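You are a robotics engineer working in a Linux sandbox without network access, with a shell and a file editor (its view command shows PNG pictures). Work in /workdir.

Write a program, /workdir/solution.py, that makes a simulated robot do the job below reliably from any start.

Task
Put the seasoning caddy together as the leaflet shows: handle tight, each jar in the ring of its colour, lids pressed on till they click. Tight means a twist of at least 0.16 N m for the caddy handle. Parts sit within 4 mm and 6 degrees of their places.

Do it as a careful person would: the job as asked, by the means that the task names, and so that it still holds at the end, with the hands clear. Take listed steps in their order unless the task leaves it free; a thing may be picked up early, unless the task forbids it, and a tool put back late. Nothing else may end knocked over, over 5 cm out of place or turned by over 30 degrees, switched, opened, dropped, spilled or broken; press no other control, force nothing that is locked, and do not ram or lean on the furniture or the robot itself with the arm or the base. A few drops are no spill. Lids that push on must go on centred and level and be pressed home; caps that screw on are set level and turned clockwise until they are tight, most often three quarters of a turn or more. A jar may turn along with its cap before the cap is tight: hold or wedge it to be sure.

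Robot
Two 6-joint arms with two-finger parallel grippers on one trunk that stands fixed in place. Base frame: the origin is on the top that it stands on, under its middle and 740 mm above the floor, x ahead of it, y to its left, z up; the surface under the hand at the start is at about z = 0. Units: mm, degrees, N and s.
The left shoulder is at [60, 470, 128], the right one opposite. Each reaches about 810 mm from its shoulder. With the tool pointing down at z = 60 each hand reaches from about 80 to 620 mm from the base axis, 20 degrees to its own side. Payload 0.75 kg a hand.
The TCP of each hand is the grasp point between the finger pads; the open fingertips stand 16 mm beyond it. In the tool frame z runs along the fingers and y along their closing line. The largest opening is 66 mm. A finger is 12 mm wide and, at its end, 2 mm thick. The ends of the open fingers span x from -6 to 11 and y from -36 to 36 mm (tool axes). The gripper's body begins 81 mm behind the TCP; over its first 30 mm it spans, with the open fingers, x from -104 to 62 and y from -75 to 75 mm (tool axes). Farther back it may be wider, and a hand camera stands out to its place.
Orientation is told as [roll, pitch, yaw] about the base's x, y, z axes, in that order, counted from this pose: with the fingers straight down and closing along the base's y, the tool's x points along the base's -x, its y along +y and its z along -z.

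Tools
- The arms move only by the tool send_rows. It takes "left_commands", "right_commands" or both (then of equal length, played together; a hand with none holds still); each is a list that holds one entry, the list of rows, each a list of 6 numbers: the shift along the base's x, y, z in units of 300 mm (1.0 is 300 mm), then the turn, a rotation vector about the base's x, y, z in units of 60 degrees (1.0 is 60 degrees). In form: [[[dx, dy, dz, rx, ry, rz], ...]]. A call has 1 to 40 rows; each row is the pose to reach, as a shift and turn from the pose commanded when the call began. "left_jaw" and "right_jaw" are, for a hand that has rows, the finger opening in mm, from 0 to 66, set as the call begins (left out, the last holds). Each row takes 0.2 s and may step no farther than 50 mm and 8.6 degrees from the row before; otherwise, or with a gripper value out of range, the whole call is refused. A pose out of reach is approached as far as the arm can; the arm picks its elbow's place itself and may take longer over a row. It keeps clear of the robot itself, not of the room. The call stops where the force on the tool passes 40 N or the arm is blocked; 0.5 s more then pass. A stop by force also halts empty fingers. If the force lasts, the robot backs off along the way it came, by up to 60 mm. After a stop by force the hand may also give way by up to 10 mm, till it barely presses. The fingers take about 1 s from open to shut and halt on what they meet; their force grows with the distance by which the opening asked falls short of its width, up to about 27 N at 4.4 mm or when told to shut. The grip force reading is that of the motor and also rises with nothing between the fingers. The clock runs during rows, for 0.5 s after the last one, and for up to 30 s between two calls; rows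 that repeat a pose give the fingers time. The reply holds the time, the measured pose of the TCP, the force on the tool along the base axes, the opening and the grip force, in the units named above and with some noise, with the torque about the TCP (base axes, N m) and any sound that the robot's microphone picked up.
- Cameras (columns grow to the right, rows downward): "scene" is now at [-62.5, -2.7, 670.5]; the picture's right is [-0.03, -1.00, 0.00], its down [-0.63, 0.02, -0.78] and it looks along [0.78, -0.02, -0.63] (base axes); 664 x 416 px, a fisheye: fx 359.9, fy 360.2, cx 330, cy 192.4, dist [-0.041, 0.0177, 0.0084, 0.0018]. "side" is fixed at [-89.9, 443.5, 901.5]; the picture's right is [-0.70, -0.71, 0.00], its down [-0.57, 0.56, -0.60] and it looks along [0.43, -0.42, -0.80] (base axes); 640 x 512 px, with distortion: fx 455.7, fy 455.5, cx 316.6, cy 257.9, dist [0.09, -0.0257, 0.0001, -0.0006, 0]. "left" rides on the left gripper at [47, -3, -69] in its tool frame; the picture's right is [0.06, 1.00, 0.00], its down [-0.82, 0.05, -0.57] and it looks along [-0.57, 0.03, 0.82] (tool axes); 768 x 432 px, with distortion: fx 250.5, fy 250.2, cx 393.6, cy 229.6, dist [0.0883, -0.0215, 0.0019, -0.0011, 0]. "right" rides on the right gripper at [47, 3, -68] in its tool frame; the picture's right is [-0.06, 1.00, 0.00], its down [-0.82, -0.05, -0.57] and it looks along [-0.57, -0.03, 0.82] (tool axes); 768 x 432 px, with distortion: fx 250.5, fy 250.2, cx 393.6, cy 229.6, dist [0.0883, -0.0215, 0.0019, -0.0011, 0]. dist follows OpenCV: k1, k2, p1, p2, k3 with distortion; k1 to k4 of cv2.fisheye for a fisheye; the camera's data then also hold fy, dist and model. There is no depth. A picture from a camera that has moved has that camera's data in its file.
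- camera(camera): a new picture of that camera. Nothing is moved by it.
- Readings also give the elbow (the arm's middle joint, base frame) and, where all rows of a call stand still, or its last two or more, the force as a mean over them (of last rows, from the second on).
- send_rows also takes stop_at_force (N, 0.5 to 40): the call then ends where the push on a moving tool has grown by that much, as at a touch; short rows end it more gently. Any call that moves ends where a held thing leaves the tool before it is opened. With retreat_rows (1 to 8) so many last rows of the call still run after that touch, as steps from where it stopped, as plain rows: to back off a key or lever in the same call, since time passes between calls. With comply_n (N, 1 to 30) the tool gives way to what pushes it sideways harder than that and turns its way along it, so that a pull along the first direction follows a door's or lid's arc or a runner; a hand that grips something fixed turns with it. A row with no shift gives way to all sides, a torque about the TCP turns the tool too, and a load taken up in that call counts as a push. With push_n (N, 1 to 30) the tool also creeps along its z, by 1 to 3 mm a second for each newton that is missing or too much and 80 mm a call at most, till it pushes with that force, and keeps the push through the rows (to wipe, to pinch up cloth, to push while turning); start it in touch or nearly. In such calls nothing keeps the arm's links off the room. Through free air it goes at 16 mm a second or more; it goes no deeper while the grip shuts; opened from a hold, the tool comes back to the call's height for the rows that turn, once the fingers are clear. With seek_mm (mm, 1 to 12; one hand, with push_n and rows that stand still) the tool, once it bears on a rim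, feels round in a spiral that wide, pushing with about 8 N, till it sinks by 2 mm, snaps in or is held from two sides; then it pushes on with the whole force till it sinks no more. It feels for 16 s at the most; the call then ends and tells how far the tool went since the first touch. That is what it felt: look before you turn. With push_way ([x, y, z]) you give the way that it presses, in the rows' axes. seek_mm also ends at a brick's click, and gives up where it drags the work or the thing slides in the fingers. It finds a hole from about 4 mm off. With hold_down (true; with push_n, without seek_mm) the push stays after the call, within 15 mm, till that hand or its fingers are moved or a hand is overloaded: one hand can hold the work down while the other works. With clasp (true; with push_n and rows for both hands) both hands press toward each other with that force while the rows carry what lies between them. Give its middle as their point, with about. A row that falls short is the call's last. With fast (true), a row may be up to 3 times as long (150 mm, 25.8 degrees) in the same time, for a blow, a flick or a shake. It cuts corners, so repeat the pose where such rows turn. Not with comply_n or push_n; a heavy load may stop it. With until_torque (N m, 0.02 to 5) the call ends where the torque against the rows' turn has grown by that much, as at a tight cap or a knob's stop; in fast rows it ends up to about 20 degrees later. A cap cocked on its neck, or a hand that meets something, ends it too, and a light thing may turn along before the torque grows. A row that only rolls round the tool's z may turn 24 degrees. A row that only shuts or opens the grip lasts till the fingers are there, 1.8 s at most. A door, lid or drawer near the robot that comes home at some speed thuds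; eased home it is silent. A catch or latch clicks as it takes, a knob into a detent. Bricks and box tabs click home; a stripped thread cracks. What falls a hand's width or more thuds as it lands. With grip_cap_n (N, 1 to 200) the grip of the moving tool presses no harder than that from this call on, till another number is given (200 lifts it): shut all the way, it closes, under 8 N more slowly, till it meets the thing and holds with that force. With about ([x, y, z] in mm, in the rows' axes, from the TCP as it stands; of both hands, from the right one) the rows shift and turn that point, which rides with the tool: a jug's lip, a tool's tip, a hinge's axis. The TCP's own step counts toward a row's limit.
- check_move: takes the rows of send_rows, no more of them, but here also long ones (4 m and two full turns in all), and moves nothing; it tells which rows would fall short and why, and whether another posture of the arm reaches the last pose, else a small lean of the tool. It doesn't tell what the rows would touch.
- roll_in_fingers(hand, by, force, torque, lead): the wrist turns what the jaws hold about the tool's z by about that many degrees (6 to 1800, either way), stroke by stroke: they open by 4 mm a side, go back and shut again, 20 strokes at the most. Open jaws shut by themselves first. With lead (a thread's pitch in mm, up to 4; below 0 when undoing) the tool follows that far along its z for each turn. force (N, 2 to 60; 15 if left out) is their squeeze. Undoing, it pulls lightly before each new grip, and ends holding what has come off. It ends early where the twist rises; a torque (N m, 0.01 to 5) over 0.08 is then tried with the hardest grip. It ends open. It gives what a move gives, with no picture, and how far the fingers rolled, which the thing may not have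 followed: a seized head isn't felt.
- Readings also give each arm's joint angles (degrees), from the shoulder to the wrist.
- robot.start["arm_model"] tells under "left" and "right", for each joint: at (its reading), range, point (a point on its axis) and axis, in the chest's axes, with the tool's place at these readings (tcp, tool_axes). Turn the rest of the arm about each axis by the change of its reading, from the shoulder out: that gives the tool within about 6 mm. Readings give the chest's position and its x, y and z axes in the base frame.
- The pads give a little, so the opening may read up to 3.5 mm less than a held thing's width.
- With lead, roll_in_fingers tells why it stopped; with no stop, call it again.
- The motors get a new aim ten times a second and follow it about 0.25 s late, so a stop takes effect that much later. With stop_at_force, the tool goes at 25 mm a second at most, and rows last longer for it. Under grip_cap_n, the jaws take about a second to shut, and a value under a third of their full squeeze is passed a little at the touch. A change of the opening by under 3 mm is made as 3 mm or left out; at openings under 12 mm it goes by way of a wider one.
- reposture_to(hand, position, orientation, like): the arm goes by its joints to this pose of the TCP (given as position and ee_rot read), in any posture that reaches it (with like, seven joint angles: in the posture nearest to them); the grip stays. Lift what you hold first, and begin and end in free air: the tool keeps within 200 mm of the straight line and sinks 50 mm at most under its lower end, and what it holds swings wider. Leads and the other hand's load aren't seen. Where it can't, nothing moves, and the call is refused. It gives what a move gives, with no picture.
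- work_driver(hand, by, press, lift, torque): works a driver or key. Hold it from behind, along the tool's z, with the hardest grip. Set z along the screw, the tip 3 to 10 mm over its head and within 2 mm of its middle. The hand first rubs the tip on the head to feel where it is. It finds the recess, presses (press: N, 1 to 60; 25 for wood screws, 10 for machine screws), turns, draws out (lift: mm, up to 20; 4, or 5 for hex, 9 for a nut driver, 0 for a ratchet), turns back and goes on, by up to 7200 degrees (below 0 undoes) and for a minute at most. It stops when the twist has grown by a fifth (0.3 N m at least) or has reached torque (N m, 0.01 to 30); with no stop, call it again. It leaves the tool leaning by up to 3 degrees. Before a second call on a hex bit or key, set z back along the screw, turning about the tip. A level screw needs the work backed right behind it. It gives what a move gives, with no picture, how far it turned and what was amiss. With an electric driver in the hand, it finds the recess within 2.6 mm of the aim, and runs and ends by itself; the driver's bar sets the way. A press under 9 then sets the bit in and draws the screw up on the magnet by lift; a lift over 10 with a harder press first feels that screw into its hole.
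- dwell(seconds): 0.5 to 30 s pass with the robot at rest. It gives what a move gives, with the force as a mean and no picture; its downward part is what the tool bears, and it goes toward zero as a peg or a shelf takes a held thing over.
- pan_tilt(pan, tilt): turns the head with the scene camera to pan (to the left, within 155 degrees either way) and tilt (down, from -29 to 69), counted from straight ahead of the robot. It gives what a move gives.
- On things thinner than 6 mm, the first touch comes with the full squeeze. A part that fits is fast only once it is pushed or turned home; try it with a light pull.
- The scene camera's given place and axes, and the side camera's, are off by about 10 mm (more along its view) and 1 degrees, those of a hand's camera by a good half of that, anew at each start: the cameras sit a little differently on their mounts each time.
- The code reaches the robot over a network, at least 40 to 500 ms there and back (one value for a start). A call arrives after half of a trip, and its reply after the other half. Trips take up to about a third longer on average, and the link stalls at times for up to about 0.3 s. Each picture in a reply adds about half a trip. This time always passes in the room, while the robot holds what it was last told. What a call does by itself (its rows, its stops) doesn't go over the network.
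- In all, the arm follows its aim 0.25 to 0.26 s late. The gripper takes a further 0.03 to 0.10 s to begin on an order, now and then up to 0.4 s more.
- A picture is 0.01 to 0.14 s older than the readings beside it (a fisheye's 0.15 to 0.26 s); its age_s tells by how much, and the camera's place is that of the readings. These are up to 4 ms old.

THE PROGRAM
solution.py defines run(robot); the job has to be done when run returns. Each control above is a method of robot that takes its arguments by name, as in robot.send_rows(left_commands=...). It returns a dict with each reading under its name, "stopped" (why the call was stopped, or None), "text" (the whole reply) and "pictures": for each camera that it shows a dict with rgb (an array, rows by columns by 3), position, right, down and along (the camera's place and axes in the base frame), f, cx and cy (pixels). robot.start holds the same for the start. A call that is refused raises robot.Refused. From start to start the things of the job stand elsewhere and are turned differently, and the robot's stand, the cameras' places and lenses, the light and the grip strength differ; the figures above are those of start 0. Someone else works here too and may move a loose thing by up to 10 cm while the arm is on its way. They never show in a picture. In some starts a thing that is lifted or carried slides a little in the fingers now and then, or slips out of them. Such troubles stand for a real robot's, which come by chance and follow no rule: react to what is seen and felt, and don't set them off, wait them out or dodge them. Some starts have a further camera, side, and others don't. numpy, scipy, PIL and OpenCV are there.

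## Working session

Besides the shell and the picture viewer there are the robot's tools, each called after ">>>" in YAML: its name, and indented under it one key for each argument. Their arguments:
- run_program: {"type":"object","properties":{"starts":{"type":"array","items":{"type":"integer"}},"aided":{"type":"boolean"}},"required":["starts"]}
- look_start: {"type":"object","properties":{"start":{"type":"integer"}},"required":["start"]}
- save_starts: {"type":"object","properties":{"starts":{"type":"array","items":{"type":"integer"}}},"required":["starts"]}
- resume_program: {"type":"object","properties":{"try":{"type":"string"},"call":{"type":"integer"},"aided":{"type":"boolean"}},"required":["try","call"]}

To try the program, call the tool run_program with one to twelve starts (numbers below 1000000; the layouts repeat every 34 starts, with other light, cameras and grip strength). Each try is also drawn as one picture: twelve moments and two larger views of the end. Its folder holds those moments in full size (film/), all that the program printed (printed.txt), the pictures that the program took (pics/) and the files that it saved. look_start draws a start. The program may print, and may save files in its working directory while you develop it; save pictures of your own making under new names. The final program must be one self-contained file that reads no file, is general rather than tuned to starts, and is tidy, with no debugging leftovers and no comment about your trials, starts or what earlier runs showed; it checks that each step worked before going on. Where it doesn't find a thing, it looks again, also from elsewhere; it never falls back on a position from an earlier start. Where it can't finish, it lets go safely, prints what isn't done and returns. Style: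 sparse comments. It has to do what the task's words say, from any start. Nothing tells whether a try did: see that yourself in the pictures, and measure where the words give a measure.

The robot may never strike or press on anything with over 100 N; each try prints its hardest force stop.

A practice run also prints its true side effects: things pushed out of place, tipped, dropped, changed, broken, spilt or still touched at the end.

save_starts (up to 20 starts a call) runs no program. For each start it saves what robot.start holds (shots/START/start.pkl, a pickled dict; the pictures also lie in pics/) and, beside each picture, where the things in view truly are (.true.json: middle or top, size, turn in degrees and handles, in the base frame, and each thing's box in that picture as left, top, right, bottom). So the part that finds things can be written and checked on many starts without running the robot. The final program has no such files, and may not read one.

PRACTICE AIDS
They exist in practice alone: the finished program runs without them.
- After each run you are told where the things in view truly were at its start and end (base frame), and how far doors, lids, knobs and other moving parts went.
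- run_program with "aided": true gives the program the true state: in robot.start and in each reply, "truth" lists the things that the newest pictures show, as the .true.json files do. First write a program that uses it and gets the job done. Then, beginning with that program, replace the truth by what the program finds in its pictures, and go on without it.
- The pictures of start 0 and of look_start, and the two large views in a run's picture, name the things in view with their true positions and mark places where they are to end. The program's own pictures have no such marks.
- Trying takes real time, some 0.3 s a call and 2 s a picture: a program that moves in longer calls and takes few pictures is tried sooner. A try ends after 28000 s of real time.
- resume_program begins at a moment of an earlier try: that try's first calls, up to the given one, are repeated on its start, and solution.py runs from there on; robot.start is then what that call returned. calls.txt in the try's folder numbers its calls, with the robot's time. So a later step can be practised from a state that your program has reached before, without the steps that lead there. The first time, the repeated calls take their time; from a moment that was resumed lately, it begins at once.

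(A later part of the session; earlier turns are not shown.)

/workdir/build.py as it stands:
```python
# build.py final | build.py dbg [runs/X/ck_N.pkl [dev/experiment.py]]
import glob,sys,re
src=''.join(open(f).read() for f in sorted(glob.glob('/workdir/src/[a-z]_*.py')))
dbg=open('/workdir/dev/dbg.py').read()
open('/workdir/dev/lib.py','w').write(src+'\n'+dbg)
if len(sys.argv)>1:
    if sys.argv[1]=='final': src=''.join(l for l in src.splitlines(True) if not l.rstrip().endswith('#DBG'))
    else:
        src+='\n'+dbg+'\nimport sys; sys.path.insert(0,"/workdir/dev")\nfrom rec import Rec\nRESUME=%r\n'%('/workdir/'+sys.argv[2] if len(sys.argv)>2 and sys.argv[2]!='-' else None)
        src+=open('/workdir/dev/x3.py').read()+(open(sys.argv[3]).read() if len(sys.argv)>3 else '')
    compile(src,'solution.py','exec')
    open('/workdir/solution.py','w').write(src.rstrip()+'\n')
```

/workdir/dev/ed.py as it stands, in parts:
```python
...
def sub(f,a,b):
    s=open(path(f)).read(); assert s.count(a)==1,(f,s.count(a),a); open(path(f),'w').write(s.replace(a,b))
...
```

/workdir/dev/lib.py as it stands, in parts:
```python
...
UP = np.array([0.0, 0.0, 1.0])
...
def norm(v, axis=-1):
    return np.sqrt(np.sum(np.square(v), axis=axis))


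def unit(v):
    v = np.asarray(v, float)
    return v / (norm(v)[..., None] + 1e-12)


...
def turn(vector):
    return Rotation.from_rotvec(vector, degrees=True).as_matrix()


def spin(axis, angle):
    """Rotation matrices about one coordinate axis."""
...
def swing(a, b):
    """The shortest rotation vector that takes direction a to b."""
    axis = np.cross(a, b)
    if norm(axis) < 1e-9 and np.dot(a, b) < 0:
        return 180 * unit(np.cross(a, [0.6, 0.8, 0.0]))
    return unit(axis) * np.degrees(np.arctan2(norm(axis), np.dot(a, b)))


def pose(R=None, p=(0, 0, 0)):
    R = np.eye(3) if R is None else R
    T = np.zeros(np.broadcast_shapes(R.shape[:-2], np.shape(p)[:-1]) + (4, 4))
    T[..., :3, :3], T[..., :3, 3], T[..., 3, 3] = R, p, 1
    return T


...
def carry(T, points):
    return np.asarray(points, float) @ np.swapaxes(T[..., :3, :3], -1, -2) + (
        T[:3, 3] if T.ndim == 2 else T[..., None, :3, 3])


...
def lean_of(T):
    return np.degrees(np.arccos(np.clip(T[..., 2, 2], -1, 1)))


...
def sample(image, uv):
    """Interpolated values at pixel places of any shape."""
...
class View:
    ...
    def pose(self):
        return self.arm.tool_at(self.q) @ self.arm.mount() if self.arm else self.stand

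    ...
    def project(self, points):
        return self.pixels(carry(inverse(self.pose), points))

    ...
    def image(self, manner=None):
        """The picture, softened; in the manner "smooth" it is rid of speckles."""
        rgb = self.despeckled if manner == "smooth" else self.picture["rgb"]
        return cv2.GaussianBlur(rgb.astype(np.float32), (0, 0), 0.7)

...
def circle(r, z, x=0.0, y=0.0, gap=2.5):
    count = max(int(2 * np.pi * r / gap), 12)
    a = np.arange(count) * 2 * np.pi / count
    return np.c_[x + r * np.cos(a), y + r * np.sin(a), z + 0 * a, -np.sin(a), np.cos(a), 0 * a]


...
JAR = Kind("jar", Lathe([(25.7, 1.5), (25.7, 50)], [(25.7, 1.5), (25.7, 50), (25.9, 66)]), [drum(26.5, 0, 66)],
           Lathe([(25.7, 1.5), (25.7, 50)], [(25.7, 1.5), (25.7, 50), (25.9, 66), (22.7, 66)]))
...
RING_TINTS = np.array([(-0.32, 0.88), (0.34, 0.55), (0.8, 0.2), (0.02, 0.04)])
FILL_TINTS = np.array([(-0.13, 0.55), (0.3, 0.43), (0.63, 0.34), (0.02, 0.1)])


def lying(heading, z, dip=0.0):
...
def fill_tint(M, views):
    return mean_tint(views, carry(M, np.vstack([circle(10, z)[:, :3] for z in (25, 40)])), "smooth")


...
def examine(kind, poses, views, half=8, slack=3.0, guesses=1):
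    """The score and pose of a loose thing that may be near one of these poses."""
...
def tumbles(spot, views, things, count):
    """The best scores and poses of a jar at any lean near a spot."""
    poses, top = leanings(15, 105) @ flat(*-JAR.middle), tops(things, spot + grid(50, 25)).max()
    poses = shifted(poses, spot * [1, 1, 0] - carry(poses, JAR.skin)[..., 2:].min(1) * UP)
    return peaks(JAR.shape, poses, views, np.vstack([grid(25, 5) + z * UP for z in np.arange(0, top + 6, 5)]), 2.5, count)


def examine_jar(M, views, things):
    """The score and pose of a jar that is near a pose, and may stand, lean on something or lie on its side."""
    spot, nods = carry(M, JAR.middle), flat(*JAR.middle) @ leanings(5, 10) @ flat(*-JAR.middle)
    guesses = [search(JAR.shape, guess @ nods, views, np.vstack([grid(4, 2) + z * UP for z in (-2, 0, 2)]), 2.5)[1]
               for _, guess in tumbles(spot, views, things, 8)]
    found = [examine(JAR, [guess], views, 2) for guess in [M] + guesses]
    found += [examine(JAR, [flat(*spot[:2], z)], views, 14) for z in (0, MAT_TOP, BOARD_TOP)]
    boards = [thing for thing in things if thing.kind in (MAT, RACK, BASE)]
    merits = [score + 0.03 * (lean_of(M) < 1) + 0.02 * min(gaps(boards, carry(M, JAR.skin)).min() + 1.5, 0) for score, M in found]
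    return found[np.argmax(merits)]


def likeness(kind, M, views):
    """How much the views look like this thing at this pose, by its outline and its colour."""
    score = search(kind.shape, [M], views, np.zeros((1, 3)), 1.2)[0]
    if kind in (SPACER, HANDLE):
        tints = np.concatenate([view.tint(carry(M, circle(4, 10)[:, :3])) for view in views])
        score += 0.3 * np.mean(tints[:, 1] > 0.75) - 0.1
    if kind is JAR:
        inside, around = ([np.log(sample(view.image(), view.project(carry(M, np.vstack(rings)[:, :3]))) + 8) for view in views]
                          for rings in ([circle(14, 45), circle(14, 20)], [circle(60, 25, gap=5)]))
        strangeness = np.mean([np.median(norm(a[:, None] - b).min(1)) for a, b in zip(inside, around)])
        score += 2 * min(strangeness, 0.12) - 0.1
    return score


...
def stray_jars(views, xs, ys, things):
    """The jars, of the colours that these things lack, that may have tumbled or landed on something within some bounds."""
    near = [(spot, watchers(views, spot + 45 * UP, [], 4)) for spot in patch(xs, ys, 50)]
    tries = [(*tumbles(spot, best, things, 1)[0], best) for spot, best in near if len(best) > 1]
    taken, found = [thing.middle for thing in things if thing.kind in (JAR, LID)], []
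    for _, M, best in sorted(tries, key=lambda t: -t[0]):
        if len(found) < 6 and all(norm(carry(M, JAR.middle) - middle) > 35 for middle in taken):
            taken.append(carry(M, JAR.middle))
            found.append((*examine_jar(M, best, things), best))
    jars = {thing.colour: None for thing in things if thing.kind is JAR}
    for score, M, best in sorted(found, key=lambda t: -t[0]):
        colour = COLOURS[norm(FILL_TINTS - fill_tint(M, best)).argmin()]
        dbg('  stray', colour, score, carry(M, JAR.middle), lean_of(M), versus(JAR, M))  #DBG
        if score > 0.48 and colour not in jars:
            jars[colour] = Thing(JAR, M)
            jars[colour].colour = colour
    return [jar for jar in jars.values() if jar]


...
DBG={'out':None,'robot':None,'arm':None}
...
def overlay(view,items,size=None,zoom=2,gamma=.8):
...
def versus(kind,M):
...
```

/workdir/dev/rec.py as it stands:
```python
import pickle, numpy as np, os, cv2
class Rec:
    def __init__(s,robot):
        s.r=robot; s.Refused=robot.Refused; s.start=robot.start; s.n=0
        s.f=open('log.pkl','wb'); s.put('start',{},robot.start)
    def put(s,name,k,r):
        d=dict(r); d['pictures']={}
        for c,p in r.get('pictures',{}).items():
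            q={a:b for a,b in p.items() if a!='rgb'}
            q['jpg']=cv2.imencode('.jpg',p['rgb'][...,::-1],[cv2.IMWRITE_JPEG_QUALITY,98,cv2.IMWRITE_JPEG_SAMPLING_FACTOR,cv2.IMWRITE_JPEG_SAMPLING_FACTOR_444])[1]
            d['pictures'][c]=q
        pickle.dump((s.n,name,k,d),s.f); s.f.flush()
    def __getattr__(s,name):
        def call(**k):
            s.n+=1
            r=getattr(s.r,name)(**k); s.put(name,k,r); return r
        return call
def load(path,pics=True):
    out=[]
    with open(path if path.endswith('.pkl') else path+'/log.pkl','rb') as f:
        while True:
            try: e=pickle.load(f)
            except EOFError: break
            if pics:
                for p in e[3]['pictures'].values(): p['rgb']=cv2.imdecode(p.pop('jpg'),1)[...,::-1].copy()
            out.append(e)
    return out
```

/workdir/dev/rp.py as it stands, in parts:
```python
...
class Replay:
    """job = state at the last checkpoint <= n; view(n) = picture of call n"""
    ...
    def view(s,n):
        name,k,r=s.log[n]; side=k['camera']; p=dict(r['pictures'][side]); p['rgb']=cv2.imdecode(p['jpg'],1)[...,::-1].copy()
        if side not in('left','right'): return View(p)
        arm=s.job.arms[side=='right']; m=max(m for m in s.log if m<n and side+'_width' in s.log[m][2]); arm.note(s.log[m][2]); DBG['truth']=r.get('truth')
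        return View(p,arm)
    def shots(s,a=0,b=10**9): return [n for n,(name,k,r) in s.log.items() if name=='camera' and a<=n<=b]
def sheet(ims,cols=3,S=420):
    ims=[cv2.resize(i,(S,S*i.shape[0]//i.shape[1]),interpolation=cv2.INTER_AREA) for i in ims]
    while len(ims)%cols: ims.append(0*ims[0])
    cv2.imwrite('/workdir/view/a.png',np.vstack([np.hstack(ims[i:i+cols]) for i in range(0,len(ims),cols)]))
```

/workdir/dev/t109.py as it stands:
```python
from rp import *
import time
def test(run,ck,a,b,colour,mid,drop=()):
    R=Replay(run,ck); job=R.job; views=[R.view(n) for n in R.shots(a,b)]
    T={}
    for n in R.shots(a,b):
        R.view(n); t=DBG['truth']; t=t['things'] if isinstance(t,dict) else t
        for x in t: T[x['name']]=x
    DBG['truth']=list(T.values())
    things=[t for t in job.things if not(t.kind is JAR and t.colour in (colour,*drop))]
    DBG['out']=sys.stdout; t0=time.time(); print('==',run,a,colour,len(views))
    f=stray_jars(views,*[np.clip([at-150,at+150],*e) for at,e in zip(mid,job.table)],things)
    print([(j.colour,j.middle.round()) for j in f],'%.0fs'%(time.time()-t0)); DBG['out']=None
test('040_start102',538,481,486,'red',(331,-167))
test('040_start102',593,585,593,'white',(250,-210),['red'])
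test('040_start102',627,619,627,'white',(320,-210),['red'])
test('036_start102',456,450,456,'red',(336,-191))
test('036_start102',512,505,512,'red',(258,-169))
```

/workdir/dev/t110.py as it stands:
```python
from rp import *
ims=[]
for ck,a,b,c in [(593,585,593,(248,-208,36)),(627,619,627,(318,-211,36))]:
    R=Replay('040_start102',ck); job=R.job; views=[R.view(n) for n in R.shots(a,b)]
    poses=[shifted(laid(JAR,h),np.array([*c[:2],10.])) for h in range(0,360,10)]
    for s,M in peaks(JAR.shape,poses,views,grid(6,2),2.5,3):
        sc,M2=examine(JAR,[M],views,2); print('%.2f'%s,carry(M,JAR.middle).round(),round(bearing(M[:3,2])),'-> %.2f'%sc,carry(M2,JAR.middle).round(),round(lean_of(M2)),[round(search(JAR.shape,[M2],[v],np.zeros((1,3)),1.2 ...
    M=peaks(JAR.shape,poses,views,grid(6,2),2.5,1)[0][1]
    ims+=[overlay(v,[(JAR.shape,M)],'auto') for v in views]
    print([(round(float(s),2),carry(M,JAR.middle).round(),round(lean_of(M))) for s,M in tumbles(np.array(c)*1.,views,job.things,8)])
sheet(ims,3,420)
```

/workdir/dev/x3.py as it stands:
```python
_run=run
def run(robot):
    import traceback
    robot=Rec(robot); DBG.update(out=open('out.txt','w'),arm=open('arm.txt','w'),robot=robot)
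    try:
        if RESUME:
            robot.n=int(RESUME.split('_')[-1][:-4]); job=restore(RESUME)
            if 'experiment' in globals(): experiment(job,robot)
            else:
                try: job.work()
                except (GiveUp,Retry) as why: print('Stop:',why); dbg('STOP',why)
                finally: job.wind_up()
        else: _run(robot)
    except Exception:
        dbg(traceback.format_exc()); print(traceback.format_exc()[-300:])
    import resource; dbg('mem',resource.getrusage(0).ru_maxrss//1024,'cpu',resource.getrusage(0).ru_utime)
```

```bash
cd /workdir && cat src/d_shapes.py; cat dev/rp.py; cat dev/t106.py
```

```text
# ---------------------------------------------------------------- shapes

def circle(r, z, x=0.0, y=0.0, gap=2.5):
    count = max(int(2 * np.pi * r / gap), 12)
    a = np.arange(count) * 2 * np.pi / count
    return np.c_[x + r * np.cos(a), y + r * np.sin(a), z + 0 * a, -np.sin(a), np.cos(a), 0 * a]


def stroke(a, b, gap=2.5):
    a, b = np.array(a, float), np.array(b, float)
    count = max(int(norm(b - a) / gap), 1)
    return np.c_[a + (np.arange(count)[:, None] + 0.5) / count * (b - a), np.tile(unit(b - a), (count, 1))]


def square(half, z, x=0.0, y=0.0):
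    corners = half * CORNERS + [x, y]
    return [stroke([*a, z], [*b, z], 6) for a, b in zip(corners, np.roll(corners, 1, 0))]


class Shape:
    manner = None
    sight = np.array([1.0, 2, 4, 7, 11, 16, 22, 30, 40, 52, 66])

    def edges(self, eye, coarse=False):
        """Points and tangents of the edges that show from this eye."""
        lines = self.lines(eye)
        if coarse:
            lines = lines[::len(lines) // 110 + 1]
        ways = unit(eye - lines[:, :3])
        probes = lines[:, None, :3] + ways[:, None] * self.sight[:, None]
        lines = lines[~self.covers(probes).any(1)]
        return lines[:, :3], lines[:, 3:]


class Lathe(Shape):
    """A turned shape: its profile as (radius, height), and the circles that show as edges even off its outline."""

    def __init__(self, profile, rims, at=(0, 0), gap=2.5):
        self.r, self.z = np.array(profile, float).T
        self.at, self.gap = np.r_[at, 0.0], gap
        self.rims = np.vstack([circle(r, z, *at, gap) for r, z in rims])
        normals = np.c_[np.r_[0, np.diff(self.z), 0], np.r_[-1, -np.diff(self.r), 1]]
        self.bends = [(circle(r, z, *at, gap), r, z, normals[i:i + 2]) for i, (r, z) in enumerate(profile) if (r, z) not in rims]

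    def lines(self, eye):
        eye, lines = eye - self.at, [self.rims]
        for ring, r, z, normals in self.bends:
            facing = np.outer((ring[:, :2] - self.at[:2]) @ eye[:2] / r - r, normals[:, 0]) + (eye[2] - z) * normals[:, 1]
            lines.append(ring[facing.prod(1) < 0])
        for r0, r1, z0, z1 in zip(self.r, self.r[1:], self.z, self.z[1:]):
            cosine = (r0 + (eye[2] - z0) * (r1 - r0) / max(z1 - z0, 1e-3)) / (norm(eye[:2]) + 1e-6)
            if z1 - z0 > 0.5 and abs(cosine) < 1:
                gap = self.gap * norm(eye - z0 * UP) / np.sqrt(abs(norm(eye[:2]) ** 2 - r0 ** 2) + 1)
                for a in np.arctan2(eye[1], eye[0]) + np.arccos(cosine) * np.array([1, -1]):
                    way = np.array([np.cos(a), np.sin(a), 0])
                    lines.append(stroke(self.at + r0 * way + z0 * UP, self.at + r1 * way + z1 * UP, gap))
        return np.vstack(lines)

    def covers(self, points):
        points = points - self.at
        return norm(points[..., :2]) < np.interp(points[..., 2], self.z, self.r, 0, 0) - 0.15


class Board(Shape):
    """A board with marks on its top and turned parts that stand on it."""

    def __init__(self, half, low, high, marks=(), posts=()):
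        self.half, self.low, self.high, self.posts = half * np.ones(2), low, high, posts
        self.fixed = np.vstack(square(half, low) + square(half, high) + list(marks))

    def lines(self, eye):
        return np.vstack([self.fixed] + [post.lines(eye) for post in self.posts])

    def covers(self, points):
        height = points[..., 2]
        inside = (np.abs(points[..., :2]) < self.half).all(-1) & (height > self.low) & (height < self.high)
        for post in self.posts:
            inside |= post.covers(points)
        return inside


class Pile(Shape):
    """A thing and some further marks on it, as it shows past the things that stand on it."""

    sight = np.r_[1.0, 2, np.arange(4, 120, 6)]

    def __init__(self, thing, marks, things):
        self.shape, self.pose, self.marks, self.things = thing.kind.shape, thing.pose, marks, things

    def lines(self, eye):
        return np.vstack([self.shape.lines(eye)] + self.marks)

    def covers(self, points):
        return self.shape.covers(points) | (gaps(self.things, carry(self.pose, points), 2.0) < 1.5)


class Spoon(Shape):
    """A stick with half an ellipsoid on top, its hollow toward x. The stick shows from a height on."""

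    def __init__(self, shown, r=4.5, top=80, middle=(3.6, 0, 96), half=(7, 10.4, 14.1)):
        self.stick = Lathe([(r, shown), (r, top)], [(r, shown)])
        self.middle, self.half = np.array(middle, float), np.array(half, float)

    def lines(self, eye):
        eye_ = (eye - self.middle) / self.half
        way, far = unit(eye_), norm(eye_)
        ring = circle(1, 0, gap=0.2).reshape(-1, 2, 3)
        limb = np.sqrt(1 - far ** -2) * ring @ turn(swing(UP, way)).T + [way / far, 0 * way]
        bowl = np.concatenate([np.roll(ring, 1, -1), limb[limb[:, 0, 0] < -0.2]]) * self.half
        return np.vstack([self.stick.lines(eye), np.c_[bowl[:, 0] + self.middle, unit(bowl[:, 1])]])

    def covers(self, points):
        inner = (points - self.middle) / self.half
        return self.stick.covers(points) | (norm(inner) < 0.97) & (inner[..., 0] < 0)


def block(half_x, half_y, low, high, x=0.0, y=0.0, corner=0.0):
    return x, y, (low + high) / 2, half_x, half_y, (high - low) / 2, corner


def drum(r, low, high, x=0.0, y=0.0):
    return block(r, r, low, high, x, y, r)


class Kind:
    """What a thing looks like, at rest and in the hand, and the room it takes."""

    def __init__(self, name, shape, solids, held=None):
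        self.name, self.shape, self.held, self.solids = name, shape, held or shape, np.array(solids, float)
        self.low = (self.solids[:, :3] - self.solids[:, 3:6]).min(0)
        self.high = (self.solids[:, :3] + self.solids[:, 3:6]).max(0)
        self.middle = (self.low + self.high) / 2

    def skin(self):
        """Points over its surface."""
        points = []
        for x, y, z, half_x, half_y, half_z, corner in self.solids:
            rim = circle(half_x, 0, gap=10)[:, :3] if corner == half_x else np.vstack(square((half_x, half_y), 0))[::2, :3]
            points += [rim + [x, y, height] for height in np.linspace(z - half_z, z + half_z, int(half_z / 10) + 2)]
            if half_x > 50:
                points.append(grid(half_x, 18) + [x, y, z - half_z])
        return np.vstack(points)


SIDES = np.array([(1, 0), (0, 1), (-1, 0), (0, -1)], float)
PINS, RINGS, SPOON_HOLES = 80 * CORNERS, 42 * CORNERS, 74 * SIDES
LABELS = [side for corner in CORNERS for side in square((28, 6), 0.2, *corner * [42, 85])]
RACK_HOLES = [(0, y) for y in (-105, -35, 35, 105)]
BOARD_TOP, PLATE_TOP, MAT_TOP = 18.0, 50.0, 10.0
WELL = PLATE_TOP - BOARD_TOP

BASE = Kind("base", Board(94.7, 4.2, 16.6, posts=[Lathe([(2.9, 18), (2.9, 52), (1.8, 54)], [(2.9, 18.2), (1.8, 54)], c) for c in PINS]
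                          + [Lathe([(7.9, 18), (7.9, 44), (2.9, 44), (2.9, 60), (1.9, 62)], [(7.8, 18), (7.9, 44), (2.8, 44.4), (1.9, 62)])]),
            [block(95, 95, 0, 18), drum(8, 0, 44), drum(3, 0, 62)] + [drum(3, 0, 54, *c) for c in PINS])
PLATE = Kind("plate", Board(93, -6, 0, [circle(r, 0.25, *c, 5) for c in RINGS for r in (27.1, 34)] + [circle(3.9, 0)]
                            + [circle(4.05, 0, *c) for c in PINS] + [circle(5.6, 0, *c) for c in SPOON_HOLES]),
             [block(93, 93, -6, 0)] + [drum(8, -26, 0, *c) for c in SPOON_HOLES])
SPACER = Kind("spacer", Lathe([(7.9, 0), (7.9, 26)], [(7.9, 0), (7.9, 26), (4.3, 0), (4.3, 26)], gap=1.5), [drum(8, 0, 26)])
HANDLE = Kind("handle", Lathe([(8.9, 0), (8.9, 14), (5.9, 22.5), (5.9, 60.3), (13.7, 68.8), (13.7, 90), (10, 93.3)],
                              [(8.9, 0)]),
              [drum(9, 0, 18), drum(6, 0, 70), drum(14, 64, 94)])
JAR = Kind("jar", Lathe([(25.7, 1.5), (25.7, 50)], [(25.7, 1.5), (25.7, 50), (25.9, 66)]), [drum(26.5, 0, 66)],
           Lathe([(25.7, 1.5), (25.7, 50)], [(25.7, 1.5), (25.7, 50), (25.9, 66), (22.7, 66)]))
LID = Kind("lid", Lathe([(22, 0), (22, 6), (26, 6), (26, 11), (8.8, 11), (8.8, 23.5), (7, 26)], [(26, 6), (26, 11), (8.8, 11), (8.8, 23.5)]),
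           [drum(26.5, 0, 12), drum(9, 0, 26)])
SPOON = Kind("spoon", Spoon(29), [drum(4.5, 0, 85), block(4.5, 10.5, 82, 110, corner=4)],
             Lathe([(4.5, 0), (4.5, 40)], [(4.5, 0)], gap=1.0))
JAR.shape.manner = JAR.held.manner = "smooth"
RACK = Kind("rack", Board((14, 125), 10, 37, [circle(5.6, 37, *c) for c in RACK_HOLES] + square((125, 158), MAT_TOP, -95)),
            [block(125, 158, 0, MAT_TOP, -95), block(14, 125, 0, 37)])
MAT = Kind("mat", Board((125, 145), 0, MAT_TOP), [block(125, 145, 0, MAT_TOP)] + [drum(2.5, 0, 22, x, 115) for x in range(-98, 99, 49)])
LEAFLET = Kind("leaflet", Board((148.5, 210.7), -0.5, 0), [block(151, 213, -120, 0)])
LEAFLET_LEAN = flat(0, 0, 6) @ pose(spin(1, -60)) @ flat(148.5, 0)
WALLS = Kind("walls", None, [block(100, 2000, 0, 2000, 305), block(2000, 100, 0, 2000, y=-745), block(300, 100, 0, 2000, y=900)])
TRUNK = Kind("trunk", None, [drum(55, 0, 45), drum(45, 0, 300, -10), drum(90, 250, 800, -60)])
IDLE_HAND = Kind("idle hand", None, [drum(45, -20, 400), drum(115, 65, 400)])
ARM_FOOT = Kind("arm's foot", None, [drum(106, 0, 80), drum(72, 0, 170)])
FOOT_ZONE = Kind("zone that an arm shuns", None, [block(110, 110, 0, 82, corner=90), drum(78, 0, 170)])


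import sys,glob; sys.path.insert(0,'/workdir/dev')
from lib import *
import lib
from rec import load
class _R: pass
class Replay:
    """job = state at the last checkpoint <= n; view(n) = picture of call n"""
    def __init__(s,run,n=10**9):
        s.run=run if '/' in run else 'runs/'+run; DBG['robot']=_R()
        s.log={m:(name,k,r) for m,name,k,r in load(s.run,False)}
        s.at(n)
    def at(s,n):
        c=max(m for m in (int(f.split('_')[-1][:-4]) for f in glob.glob(s.run+'/ck_*.pkl')) if m<=n)
        s.job=restore(f'{s.run}/ck_{c}.pkl'); return s.job
    def view(s,n):
        name,k,r=s.log[n]; side=k['camera']; p=dict(r['pictures'][side]); p['rgb']=cv2.imdecode(p['jpg'],1)[...,::-1].copy()
        if side not in('left','right'): return View(p)
        arm=s.job.arms[side=='right']; m=max(m for m in s.log if m<n and side+'_width' in s.log[m][2]); arm.note(s.log[m][2]); DBG['truth']=r.get('truth')
        return View(p,arm)
    def shots(s,a=0,b=10**9): return [n for n,(name,k,r) in s.log.items() if name=='camera' and a<=n<=b]
def sheet(ims,cols=3,S=420):
    ims=[cv2.resize(i,(S,S*i.shape[0]//i.shape[1]),interpolation=cv2.INTER_AREA) for i in ims]
    while len(ims)%cols: ims.append(0*ims[0])
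    cv2.imwrite('/workdir/view/a.png',np.vstack([np.hstack(ims[i:i+cols]) for i in range(0,len(ims),cols)]))
from rp import *
import time
def truth_of(t):
    t=t['things'] if isinstance(t,dict) else t
    return [x for x in t if x['name'].endswith(' jar')]
for run in sys.argv[1:]:
    n0=int([l for l in open(f'runs/{run}/out.txt') if 'found jar' in l][0].split()[0])
    R=Replay(run,n0+1); views=[];T={}
    for n in R.shots(0,n0):
        if R.log[n][1]['camera']=='scene': continue
        views.append(R.view(n))
        for x in truth_of(DBG['truth'] or []): T[x['name']]=x
    job=R.job; t0=time.time()
    things=[t for t in job.things if t.kind not in job.LOOSE or t.kind is SPOON]
    found=hunt([JAR]*4,views,*job.table,things)
    o=''
    for jar in found:
        x=min(T.values(),key=lambda x:norm(jar.middle-x['centre']))
        o+=' | %.2f %2.0f/%2d %-11s'%(jar.score,lean_of(jar.pose),x['tilt'],(jar.middle-x['centre']).round().astype(int))
    print('%-13s'%run,o,'%.0fs'%(time.time()-t0),flush=True)
```

```bash
cd /workdir && cat dev/ed.py && cat > dev/e31.py <<'EOF'
from ed import *
sub('h','''        inside, around = ([np.log(sample(view.image(), view.project(carry(M, np.vstack(rings)[:, :3]))) + 8) for view in views]
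                          for rings in ([circle(14, 45), circle(14, 20)], [circle(60, 25, gap=5)]))
        strangeness = np.mean([np.median(norm(a[:, None] - b).min(1)) for a, b in zip(inside, around)])
        score += 2 * min(strangeness, 0.12) - 0.1
''','''        score += 2 * min(np.mean([strangeness(M, view) for view in views]), 0.12) - 0.1
''')
sub('h','''def likeness(kind, M, views):''','''def strangeness(M, view):
    """How much the colours of a jar's filling differ from all that lies around it."""
    middle = carry(M, 28 * UP)
    halo = middle + circle(56, 0, gap=5)[:, :3] @ turn(swing(UP, unit(view.pose[:3, 3] - middle))).T
    inside, around = (np.log(sample(view.image(), view.project(points)) + 8) for points in (carry(M, FILLING), halo))
    return np.median(norm(inside[:, None] - around).min(1))


def speckle(M, views):
    """How grainy a jar's filling looks."""
    shades = [[np.log(sample(view.image(manner), view.project(carry(M, FILLING))) + 8) for manner in (None, "smooth")] for view in views]
    return np.median([np.percentile(norm(raw - smooth), 60) for raw, smooth in shades])


def likeness(kind, M, views):''')
sub('h','''FILL_TINTS = np.array([(-0.13, 0.55), (0.3, 0.43), (0.63, 0.34), (0.02, 0.1)])
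''','''FILL_TINTS = np.array([(-0.13, 0.55), (0.3, 0.43), (0.63, 0.34), (0.02, 0.1)])
FILLING = np.vstack([circle(14, 45), circle(14, 20)])[:, :3]
''')
sub('h','''        dbg('  stray', colour, score, carry(M, JAR.middle), lean_of(M), versus(JAR, M))  #DBG''','''        dbg('  stray', colour, score, carry(M, JAR.middle), lean_of(M), 'speckle', 100 * speckle(M, best), 'strange', 100 * np.mean([strangeness(M, view) for view in best]), fill_tint(M, best) * 100, versus(JAR, M))  #DBG''')
EOF
cd dev && python3 e31.py && cd .. && python3 build.py && python3 dev/t109.py
```

```text
import glob
def path(f): return glob.glob(f'/workdir/src/{f}_*.py')[0]
def sub(f,a,b):
    s=open(path(f)).read(); assert s.count(a)==1,(f,s.count(a),a); open(path(f),'w').write(s.replace(a,b))
def cut(f,start,end,new):
    """replace from start marker up to (not including) end marker"""
    s=open(path(f)).read(); assert s.count(start)==1,(f,s.count(start),start); i=s.index(start); j=s.index(end,i+1) if end else len(s)
    open(path(f),'w').write(s[:i]+new+s[j:])
== 040_start102 481 red 3
   stray orange 0.77 [356 -67.8 33.6] 0.00 speckle 2.97 strange 16.96 [36.6 40.0] T[-20.0 -80.8 -17.4] tilt 0/0
   stray orange 0.66 [274 -49.0 35.6] 0.01 speckle 3.68 strange 17.92 [31.0 25.4] T[1.0 45.0 -47.4] tilt 0/0
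   stray red 0.54 [269 -92.5 83.0] 0.01 speckle 15.50 strange 24.53 [78.1 37.0] T[-3.7 1.5 0] tilt 0/0
   stray red 0.48 [267 -91.3 80.5] 6.19 speckle 14.39 strange 23.81 [71.7 33.5] T[-6.2 2.7 -2.5] tilt 6/0
   stray white 0.48 [249 -162 41.5] 107.45 speckle 1.03 strange 11.82 [0.6 7.3] T[-23.9 -68.2 -41.5] tilt 107/0
   stray white 0.24 [174 -191 45.8] 106.79 speckle 3.51 strange 3.56 [15.7 25.3] T[-99.5 -96.5 -37.2] tilt 107/0
[('red', array([269., -92.,  83.]))] 45s
== 040_start102 585 white 3
   stray red 0.56 [271 -40.1 59.2] 57.29 speckle 11.00 strange 19.96 [94.4 40.0] T[-7.2 4.9 -4.8] tilt 57/46
   stray white 0.53 [232 -212 39.4] 84.51 speckle 0.85 strange 42.12 [0 3.1] T[-19.8 -3.2 3.4] tilt 85/90
   stray orange 0.41 [260 -137 42.2] 46.87 speckle 5.28 strange 10.47 [21.9 35.8] T[7.9 71.6 6.2] tilt 47/90
   stray orange 0.27 [315 -168 59.0] 46.92 speckle 4.04 strange 3.38 [19.4 33.4] T[63.1 41.3 23.0] tilt 47/90
   stray white 0.23 [224 -398 49.4] 68.94 speckle 5.23 strange 5.06 [0.5 8.8] T[-28.0 -189 13.4] tilt 69/90
   stray white 0.14 [224 -329 42.6] 101.74 speckle 1.02 strange 2.66 [0.6 7.2] T[-28.3 -120 6.6] tilt 102/90
[('red', array([271., -40.,  59.])), ('white', array([ 232., -212.,   39.]))] 23s
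== 040_start102 619 white 3
   stray white 0.53 [328 -203 36.6] 90.05 speckle 0.90 strange 58.94 [0.3 7.7] T[5.7 9.4 0.6] tilt 90/90
   stray red 0.51 [272 -38.3 56.5] 59.34 speckle 10.13 strange 34.33 [94.9 40.8] T[-4.6 6.7 -7.5] tilt 59/45
   stray orange 0.42 [439 -159 99.7] 48.87 speckle 10.22 strange 16.15 [21.3 37.2] T[117 53.4 63.7] tilt 49/90
   stray orange 0.31 [144 -38.7 88.6] 60.66 speckle 4.41 strange 9.38 [17.9 31.4] T[-133 6.3 24.6] tilt 61/45
   stray orange 0.25 [437 -86.0 58.5] 100.24 speckle 2.19 strange 1.60 [20.4 37.6] T[61.0 -99.0 7.5] tilt 100/0
   stray orange 0.21 [170 -116 42.1] 32.55 speckle 6.58 strange 4.27 [18.6 35.4] T[-107 -71.1 -21.9] tilt 33/45
[('white', array([ 328., -203.,   37.])), ('red', array([272., -38.,  57.]))] 36s
== 036_start102 450 red 3
   stray red 0.71 [329 -153 50.3] 49.23 speckle 10.96 strange 33.48 [90.4 40.0] T[-3.3 1.1 0.3] tilt 49/50
   stray orange 0.67 [268 -41.4 40.0] 33.70 speckle 4.65 strange 13.23 [34.7 33.4] T[-108 -54.4 -11.0] tilt 34/0
   stray orange 0.57 [355 -69.0 34.8] 0.01 speckle 3.87 strange 10.27 [37.9 40.7] T[-21.2 -82.0 -16.2] tilt 0/0
   stray orange 0.45 [376 -121 56.2] 11.26 speckle 7.55 strange 16.55 [25.2 35.5] T[43.9 33.2 6.2] tilt 11/50
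   stray orange 0.38 [181 -340 40.8] 33.80 speckle 9.74 strange 9.40 [19.7 34.6] T[-146 -66.8 -2.2] tilt 34/0
   stray orange 0.30 [246 -108 45.0] 100.34 speckle 8.25 strange 7.82 [25.1 33.5] T[-85.5 46.3 -5.0] tilt 100/50
[('red', array([ 329., -153.,   50.]))] 36s
== 036_start102 505 red 3
   stray green 0.74 [357 -63.5 71.5] 26.31 speckle 12.79 strange 24.63 [-17.1 78.9] T[-1.6 3.5 20.5] tilt 26/0
   stray red 0.59 [255 -164 35.4] 88.87 speckle 15.15 strange 49.26 [86.8 32.9] T[-4.2 1.2 -0.6] tilt 89/90
   stray orange 0.59 [272 -45.7 56.8] 55.72 speckle 12.98 strange 12.73 [37.4 38.3] T[-87.0 21.3 5.8] tilt 56/0
   stray orange 0.38 [261 -77.5 61.2] 98.21 speckle 2.65 strange 9.54 [32.9 33.1] T[1.8 87.5 25.2] tilt 98/90
   stray white 0.27 [349 -212 65.3] 56.20 speckle 1.47 strange 0.85 [1.3 7.7] T[22.1 61.0 22.3] tilt 56/0
   stray orange 0.26 [174 -332 45.4] 35.70 speckle 3.04 strange 4.62 [20.5 38.2] T[-153 -59.4 2.4] tilt 36/0
[('red', array([ 255., -164.,   35.]))] 34s
```

```bash
cd /workdir && cat > dev/t111.py <<'EOF'
from rp import *
R=Replay('036_start102',512); job=R.job; views=[R.view(n) for n in R.shots(505,512)]
print([(t.name,getattr(t,'colour',''),t.middle.round(),t.done) for t in job.things if t.kind is JAR])
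things=[t for t in job.things if not(t.kind is JAR and t.colour in ('red',))]
ims=[]
for c in [(357,-63.5,71.5),(272,-45.7,56.8)]:
    s,M=tumbles(np.array(c),views,things,1)[0]
    s,M=examine_jar(M,views,things); print(s,carry(M,JAR.middle),lean_of(M))
    ims+=[overlay(v,[(JAR.shape,M)],'auto') for v in views]
sheet(ims,3,420)
EOF
python3 dev/t111.py
```

```text
[('jar', 'white', array([ 324., -272.,   43.]), False), ('jar', 'orange', array([372.,  14.,  51.]), True), ('jar', 'green', array([355., -67.,  51.]), True), ('jar', 'red', array([ 258., -169.,   37.]), False)]
0.7139531942215155 [356.86955574 -57.6736107   58.08488988] 21.544532492941567
0.4868011660507468 [271.50381058 -50.26405471  33.29186064] 0.0018391382243745369
```

View /workdir/view/a.png

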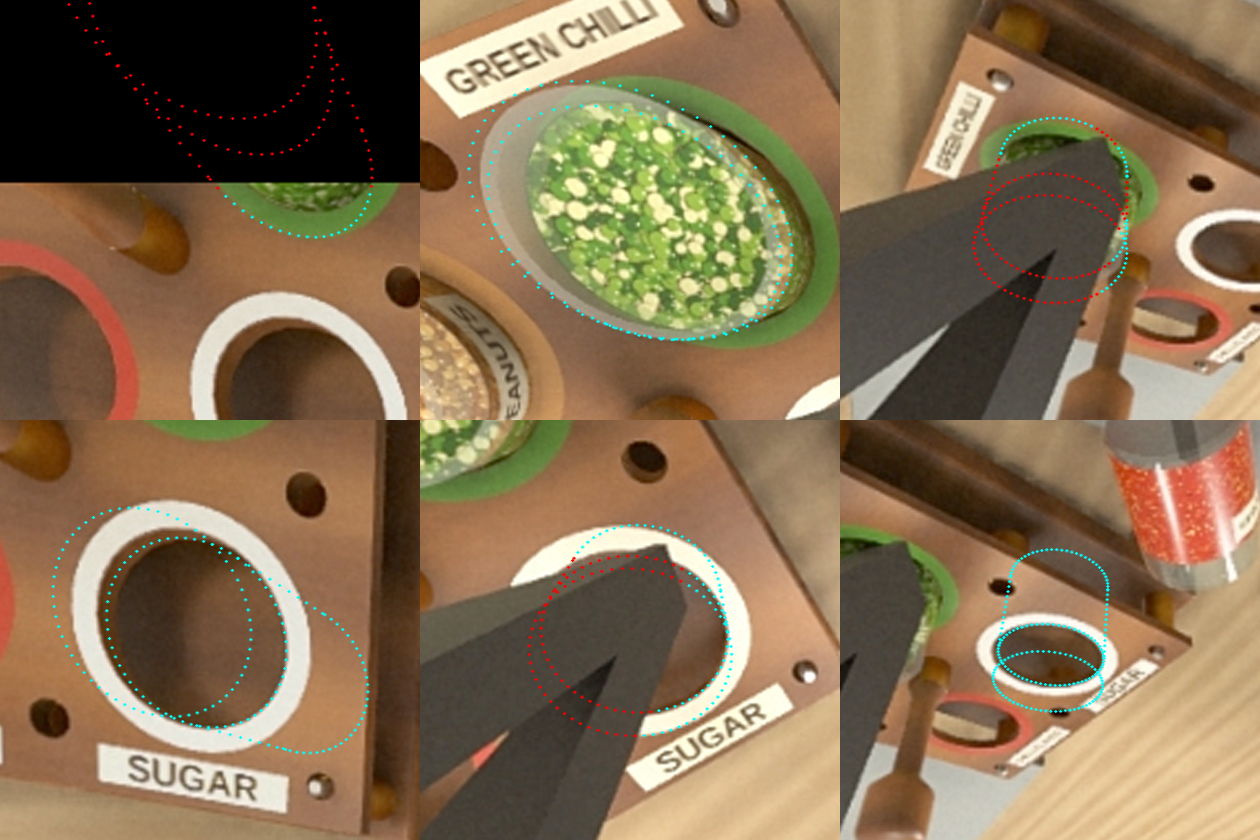

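```bash
cd /workdir && cat > dev/e32.py <<'EOF'
from ed import *
sub('h','''    found = [examine(JAR, [guess], views, 2) for guess in [M] + guesses]
''','''    guesses += [guess @ pose(spin(1, 180), 51.5 * UP) for guess in guesses if lean_of(guess) > 70]
    found = [examine(JAR, [guess], views, 2) for guess in [M] + guesses]
''')
sub('h','''        if score > 0.48 and colour not in jars:''','''        if score > 0.48 and colour not in jars and (colour == "white" or speckle(M, best) > 0.05):''')
EOF
cd dev && python3 e32.py && cd .. && python3 build.py && grep -n "RETRY\|found jar" runs/036_start104/out.txt runs/036_start116/out.txt runs/033_start67/out.txt | cut -c1-170 | head -40
cat > dev/t112.py <<'EOF'
from rp import *
import time
def test(run,ck,a,b,colour,mid=None,drop=()):
    R=Replay(run,ck); job=R.job; views=[R.view(n) for n in R.shots(a,b)]
    T={}
    for n in R.shots(a,b):
        R.view(n); t=DBG['truth']; t=t['things'] if isinstance(t,dict) else t
        for x in t: T[x['name']]=x
    DBG['truth']=list(T.values())
    if mid is None: mid=[t for t in job.things if t.kind is JAR and t.colour==colour][0].middle[:2]
    things=[t for t in job.things if not(t.kind is JAR and t.colour in (colour,*drop))]
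    DBG['out']=sys.stdout; t0=time.time(); print('==',run,a,colour,len(views))
    f=stray_jars(views,*[np.clip([at-150,at+150],*e) for at,e in zip(mid,job.table)],things)
    print([(j.colour,j.middle.round()) for j in f],'%.0fs'%(time.time()-t0)); DBG['out']=None
if __name__=='__main__':
    test('040_start102',593,585,593,'white',(250,-210),['red'])
    test('040_start102',627,619,627,'white',(320,-210),['red'])
EOF
python3 dev/t112.py | grep -v " 0\.[0-3][0-9] \["
```

```text
runs/036_start104/out.txt:34:87 found jar white 0.74 [356 -371 42.5] 0.02
runs/036_start104/out.txt:36:87 found jar orange 0.68 [338 -459 42.4] 0.01
runs/036_start104/out.txt:38:87 found jar red 0.66 [498 -434 32.1] 0.02
runs/036_start104/out.txt:40:87 found jar green 0.52 [261 -636 31.7] 0.00
runs/036_start104/out.txt:251:477 RETRY the jar is not where it was thought to be
runs/036_start104/out.txt:260:543 found jar red 0.65 [527 -505 31.8] 0.00
runs/036_start116/out.txt:33:78 found jar white 0.74 [336 -274 43.1] 0.01
runs/036_start116/out.txt:34:78 found jar red 0.70 [356 -198 42.6] 0.03
runs/036_start116/out.txt:35:78 found jar orange 0.70 [287 -358 43.6] 0.02
runs/036_start116/out.txt:37:78 found jar green 0.50 [511 -345 33.4] 0.01
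runs/036_start116/out.txt:213:430 RETRY the jar is not where it was thought to be
runs/036_start116/out.txt:214:439 found jar green 0.54 [488 -405 32.0] 0.00
runs/033_start67/out.txt:28:73 found jar white 0.80 [333 -277 43.3] 0.02
runs/033_start67/out.txt:32:73 found jar orange 0.68 [347 -359 43.0] 0.01
runs/033_start67/out.txt:33:73 found jar red 0.66 [221 -448 41.6] 0.01
runs/033_start67/out.txt:34:73 found jar green 0.59 [255 -217 43.1] 0.01
runs/033_start67/out.txt:204:454 RETRY the jar is not where it was thought to be
runs/033_start67/out.txt:205:463 found jar white 0.79 [345 -327 42.5] 0.01
runs/033_start67/out.txt:227:492 RETRY the hand was stopped: stopped in row 4 (right hand): the held thing left the tool; the commanded pose is now the measured one
runs/033_start67/out.txt:228:494 RETRY the jar has slipped out of the fingers
runs/033_start67/out.txt:229:503 found jar green 0.58 [269 -215 41.3] 0.01
== 040_start102 585 white 3
   stray red 0.56 [271 -40.1 59.2] 57.29 speckle 11.00 strange 19.96 [94.4 40.0] T[-7.2 4.9 -4.8] tilt 57/46
   stray white 0.53 [232 -212 39.4] 84.51 speckle 0.85 strange 42.12 [0 3.1] T[-19.8 -3.2 3.4] tilt 85/90
   stray orange 0.41 [260 -137 42.2] 46.87 speckle 5.28 strange 10.47 [21.9 35.8] T[7.9 71.6 6.2] tilt 47/90
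[('red', array([271., -40.,  59.])), ('white', array([ 232., -212.,   39.]))] 23s
== 040_start102 619 white 3
   stray white 0.58 [319 -211 36.6] 90.05 speckle 1.11 strange 61.74 [0.1 6.7] T[-3.1 1.2 0.6] tilt 90/90
   stray red 0.51 [272 -38.3 56.5] 59.34 speckle 10.13 strange 34.33 [94.9 40.8] T[-4.6 6.7 -7.5] tilt 59/45
   stray orange 0.42 [439 -159 99.7] 48.87 speckle 10.22 strange 16.15 [21.3 37.2] T[117 53.4 63.7] tilt 49/90
[('white', array([ 319., -211.,   37.])), ('red', array([272., -38.,  57.]))] 34s
```

```bash
cd /workdir && python3 dev/t110.py; sed -n 251,262p runs/036_start104/out.txt | cut -c1-200
```

```text
0.38 [ 248. -208.   36.] 10 -> 0.56 [ 248. -209.   36.] 90 [np.float64(0.37), np.float64(0.41), np.float64(0.29)]
0.36 [ 248. -208.   36.] 20 -> 0.55 [ 248. -209.   36.] 90 [np.float64(0.37), np.float64(0.41), np.float64(0.29)]
0.32 [ 248. -204.   36.] 20 -> 0.56 [ 248. -209.   36.] 90 [np.float64(0.37), np.float64(0.41), np.float64(0.29)]
[(0.41, array([ 248., -208.,   36.]), 90), (0.39, array([ 238., -208.,   33.]), 0), (0.38, array([ 243., -208.,   33.]), 0), (0.38, array([ 248., -208.,   32.]), 90), (0.38, array([ 243., -208.,   34.]), 105), (0.37, array([ 233., -213.,   39.]), 75), (0.37, array([ 243., -213.,   39.]), 15), (0.36, array([ 243., -208.,   39.]), 15)]
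0.45 [ 318. -211.   36.] -140 -> 0.58 [ 319. -211.   37.] 90 [np.float64(0.42), np.float64(0.44), np.float64(0.29)]
0.39 [ 318. -211.   36.] -130 -> 0.55 [ 318. -212.   35.] 92 [np.float64(0.34), np.float64(0.46), np.float64(0.27)]
0.36 [ 314. -211.   36.] -140 -> 0.53 [ 317. -212.   37.] 90 [np.float64(0.28), np.float64(0.46), np.float64(0.27)]
[(0.43, array([ 323., -206.,   39.]), 15), (0.42, array([ 328., -201.,   36.]), 90), (0.41, array([ 328., -201.,   42.]), 90), (0.41, array([ 323., -206.,   33.]), 0), (0.4, array([ 318., -211.,   36.]), 90), (0.39, array([ 323., -206.,   42.]), 30), (0.39, array([ 318., -211.,   36.]), 90), (0.38, array([ 318., -201.,   33.]), 0)]
477 RETRY the jar is not where it was thought to be
525 fill in 118 [502 389 30.0] 1
528 fill in 80 [501 -695 30.0] 1
530 fill in 57 [140 -703 30.0] 1
532 fill in 26 [124 -723 30.0] 1
535 fill in 14 [540 427 30.0] 1
538 fill in 11 [80.0 -723 30.0] 1
541 fill in 8 [230 447 30.0] 1
543 fill in 3 [560 417 30.0] 1
543 found jar red 0.65 [527 -505 31.8] 0.00
543 plan jar [527 -505 31.8] 0.00 right hold 3 cost 1.28 1.14 0.00 to [218 -95.0 17.6] 0.00 True
546   spot jar 0.68 [0.3 0 0.6 0 0 0] T[-1.7 -3.7 -0.7] tilt 0/0
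```

```bash
cd /workdir && cat > dev/t113.py <<'EOF'
from t112 import *
test('036_start116',439,430,439,'green',(511,-345))
test('033_start67',463,454,463,'white',(333,-277))
test('033_start67',503,494,503,'green',(255,-217))
test('036_start104',543,477,487,'red',(498,-434))
EOF
python3 dev/t113.py | grep -v " 0\.[0-3][0-9] \["
```

```text
== 036_start116 430 green 4
   stray green 0.55 [488 -405 31.6] 0.01 speckle 18.49 strange 24.84 [-11.6 57.0] T[-5.2 -0.6 -1.4] tilt 0/0
   stray white 0.45 [398 -237 41.9] 58.52 speckle 1.82 strange 6.27 [4.1 8.8] T[58.4 36.8 -1.1] tilt 59/0
[('green', array([ 488., -405.,   32.]))] 22s
== 033_start67 454 white 4
   stray white 0.84 [345 -327 42.7] 0.05 speckle 2.26 strange 15.96 [1.3 12.3] T[-8.0 -2.6 -0.3] tilt 0/0
   stray orange 0.57 [218 -77.5 62.9] 54.16 speckle 7.54 strange 14.33 [35.4 30.0] T[-91.0 -84.5 11.9] tilt 54/0
   stray orange 0.51 [295 -87.4 34.0] 0.01 speckle 7.79 strange 16.85 [34.9 45.6] T[-13.7 -94.4 -17.0] tilt 0/0
   stray orange 0.49 [539 -148 30.0] 99.32 speckle 14.54 strange 26.97 [40.7 37.0] T[186 176 -13.0] tilt 99/0
   stray orange 0.44 [466 -460 56.5] 31.83 speckle 3.88 strange 4.84 [27.0 43.7] T[113 -136 13.5] tilt 32/0
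[('white', array([ 345., -327.,   43.]))] 30s
== 033_start67 494 green 4
   stray green 0.49 [269 -215 41.3] 0.01 speckle 23.89 strange 31.63 [-12.5 54.8] T[-6.1 -2.8 -1.7] tilt 0/0
[('green', array([ 269., -215.,   41.]))] 27s
== 036_start104 477 red 4
   stray red 0.68 [529 -507 32.5] 0.01 speckle 14.23 strange 11.83 [62.2 25.8] T[0.5 -5.9 -0.5] tilt 0/0
   stray orange 0.55 [339 -460 43.7] 0.01 speckle 4.68 strange 7.43 [19.5 33.7] T[-0.8 -3.9 0.7] tilt 0/0
   stray orange 0.53 [525 -262 45.1] 21.53 speckle 9.92 strange 17.15 [27.4 30.7] T[167 106 2.1] tilt 22/0
   stray orange 0.52 [433 -353 42.4] 111.63 speckle 6.32 strange 9.14 [17.0 33.7] T[75.0 15.0 -0.6] tilt 112/0
   stray white 0.50 [414 -493 36.3] 117.86 speckle 2.85 strange 11.66 [13.9 27.4] T[73.5 -37.2 -6.7] tilt 118/0
[('red', array([ 529., -507.,   33.]))] 28s
```

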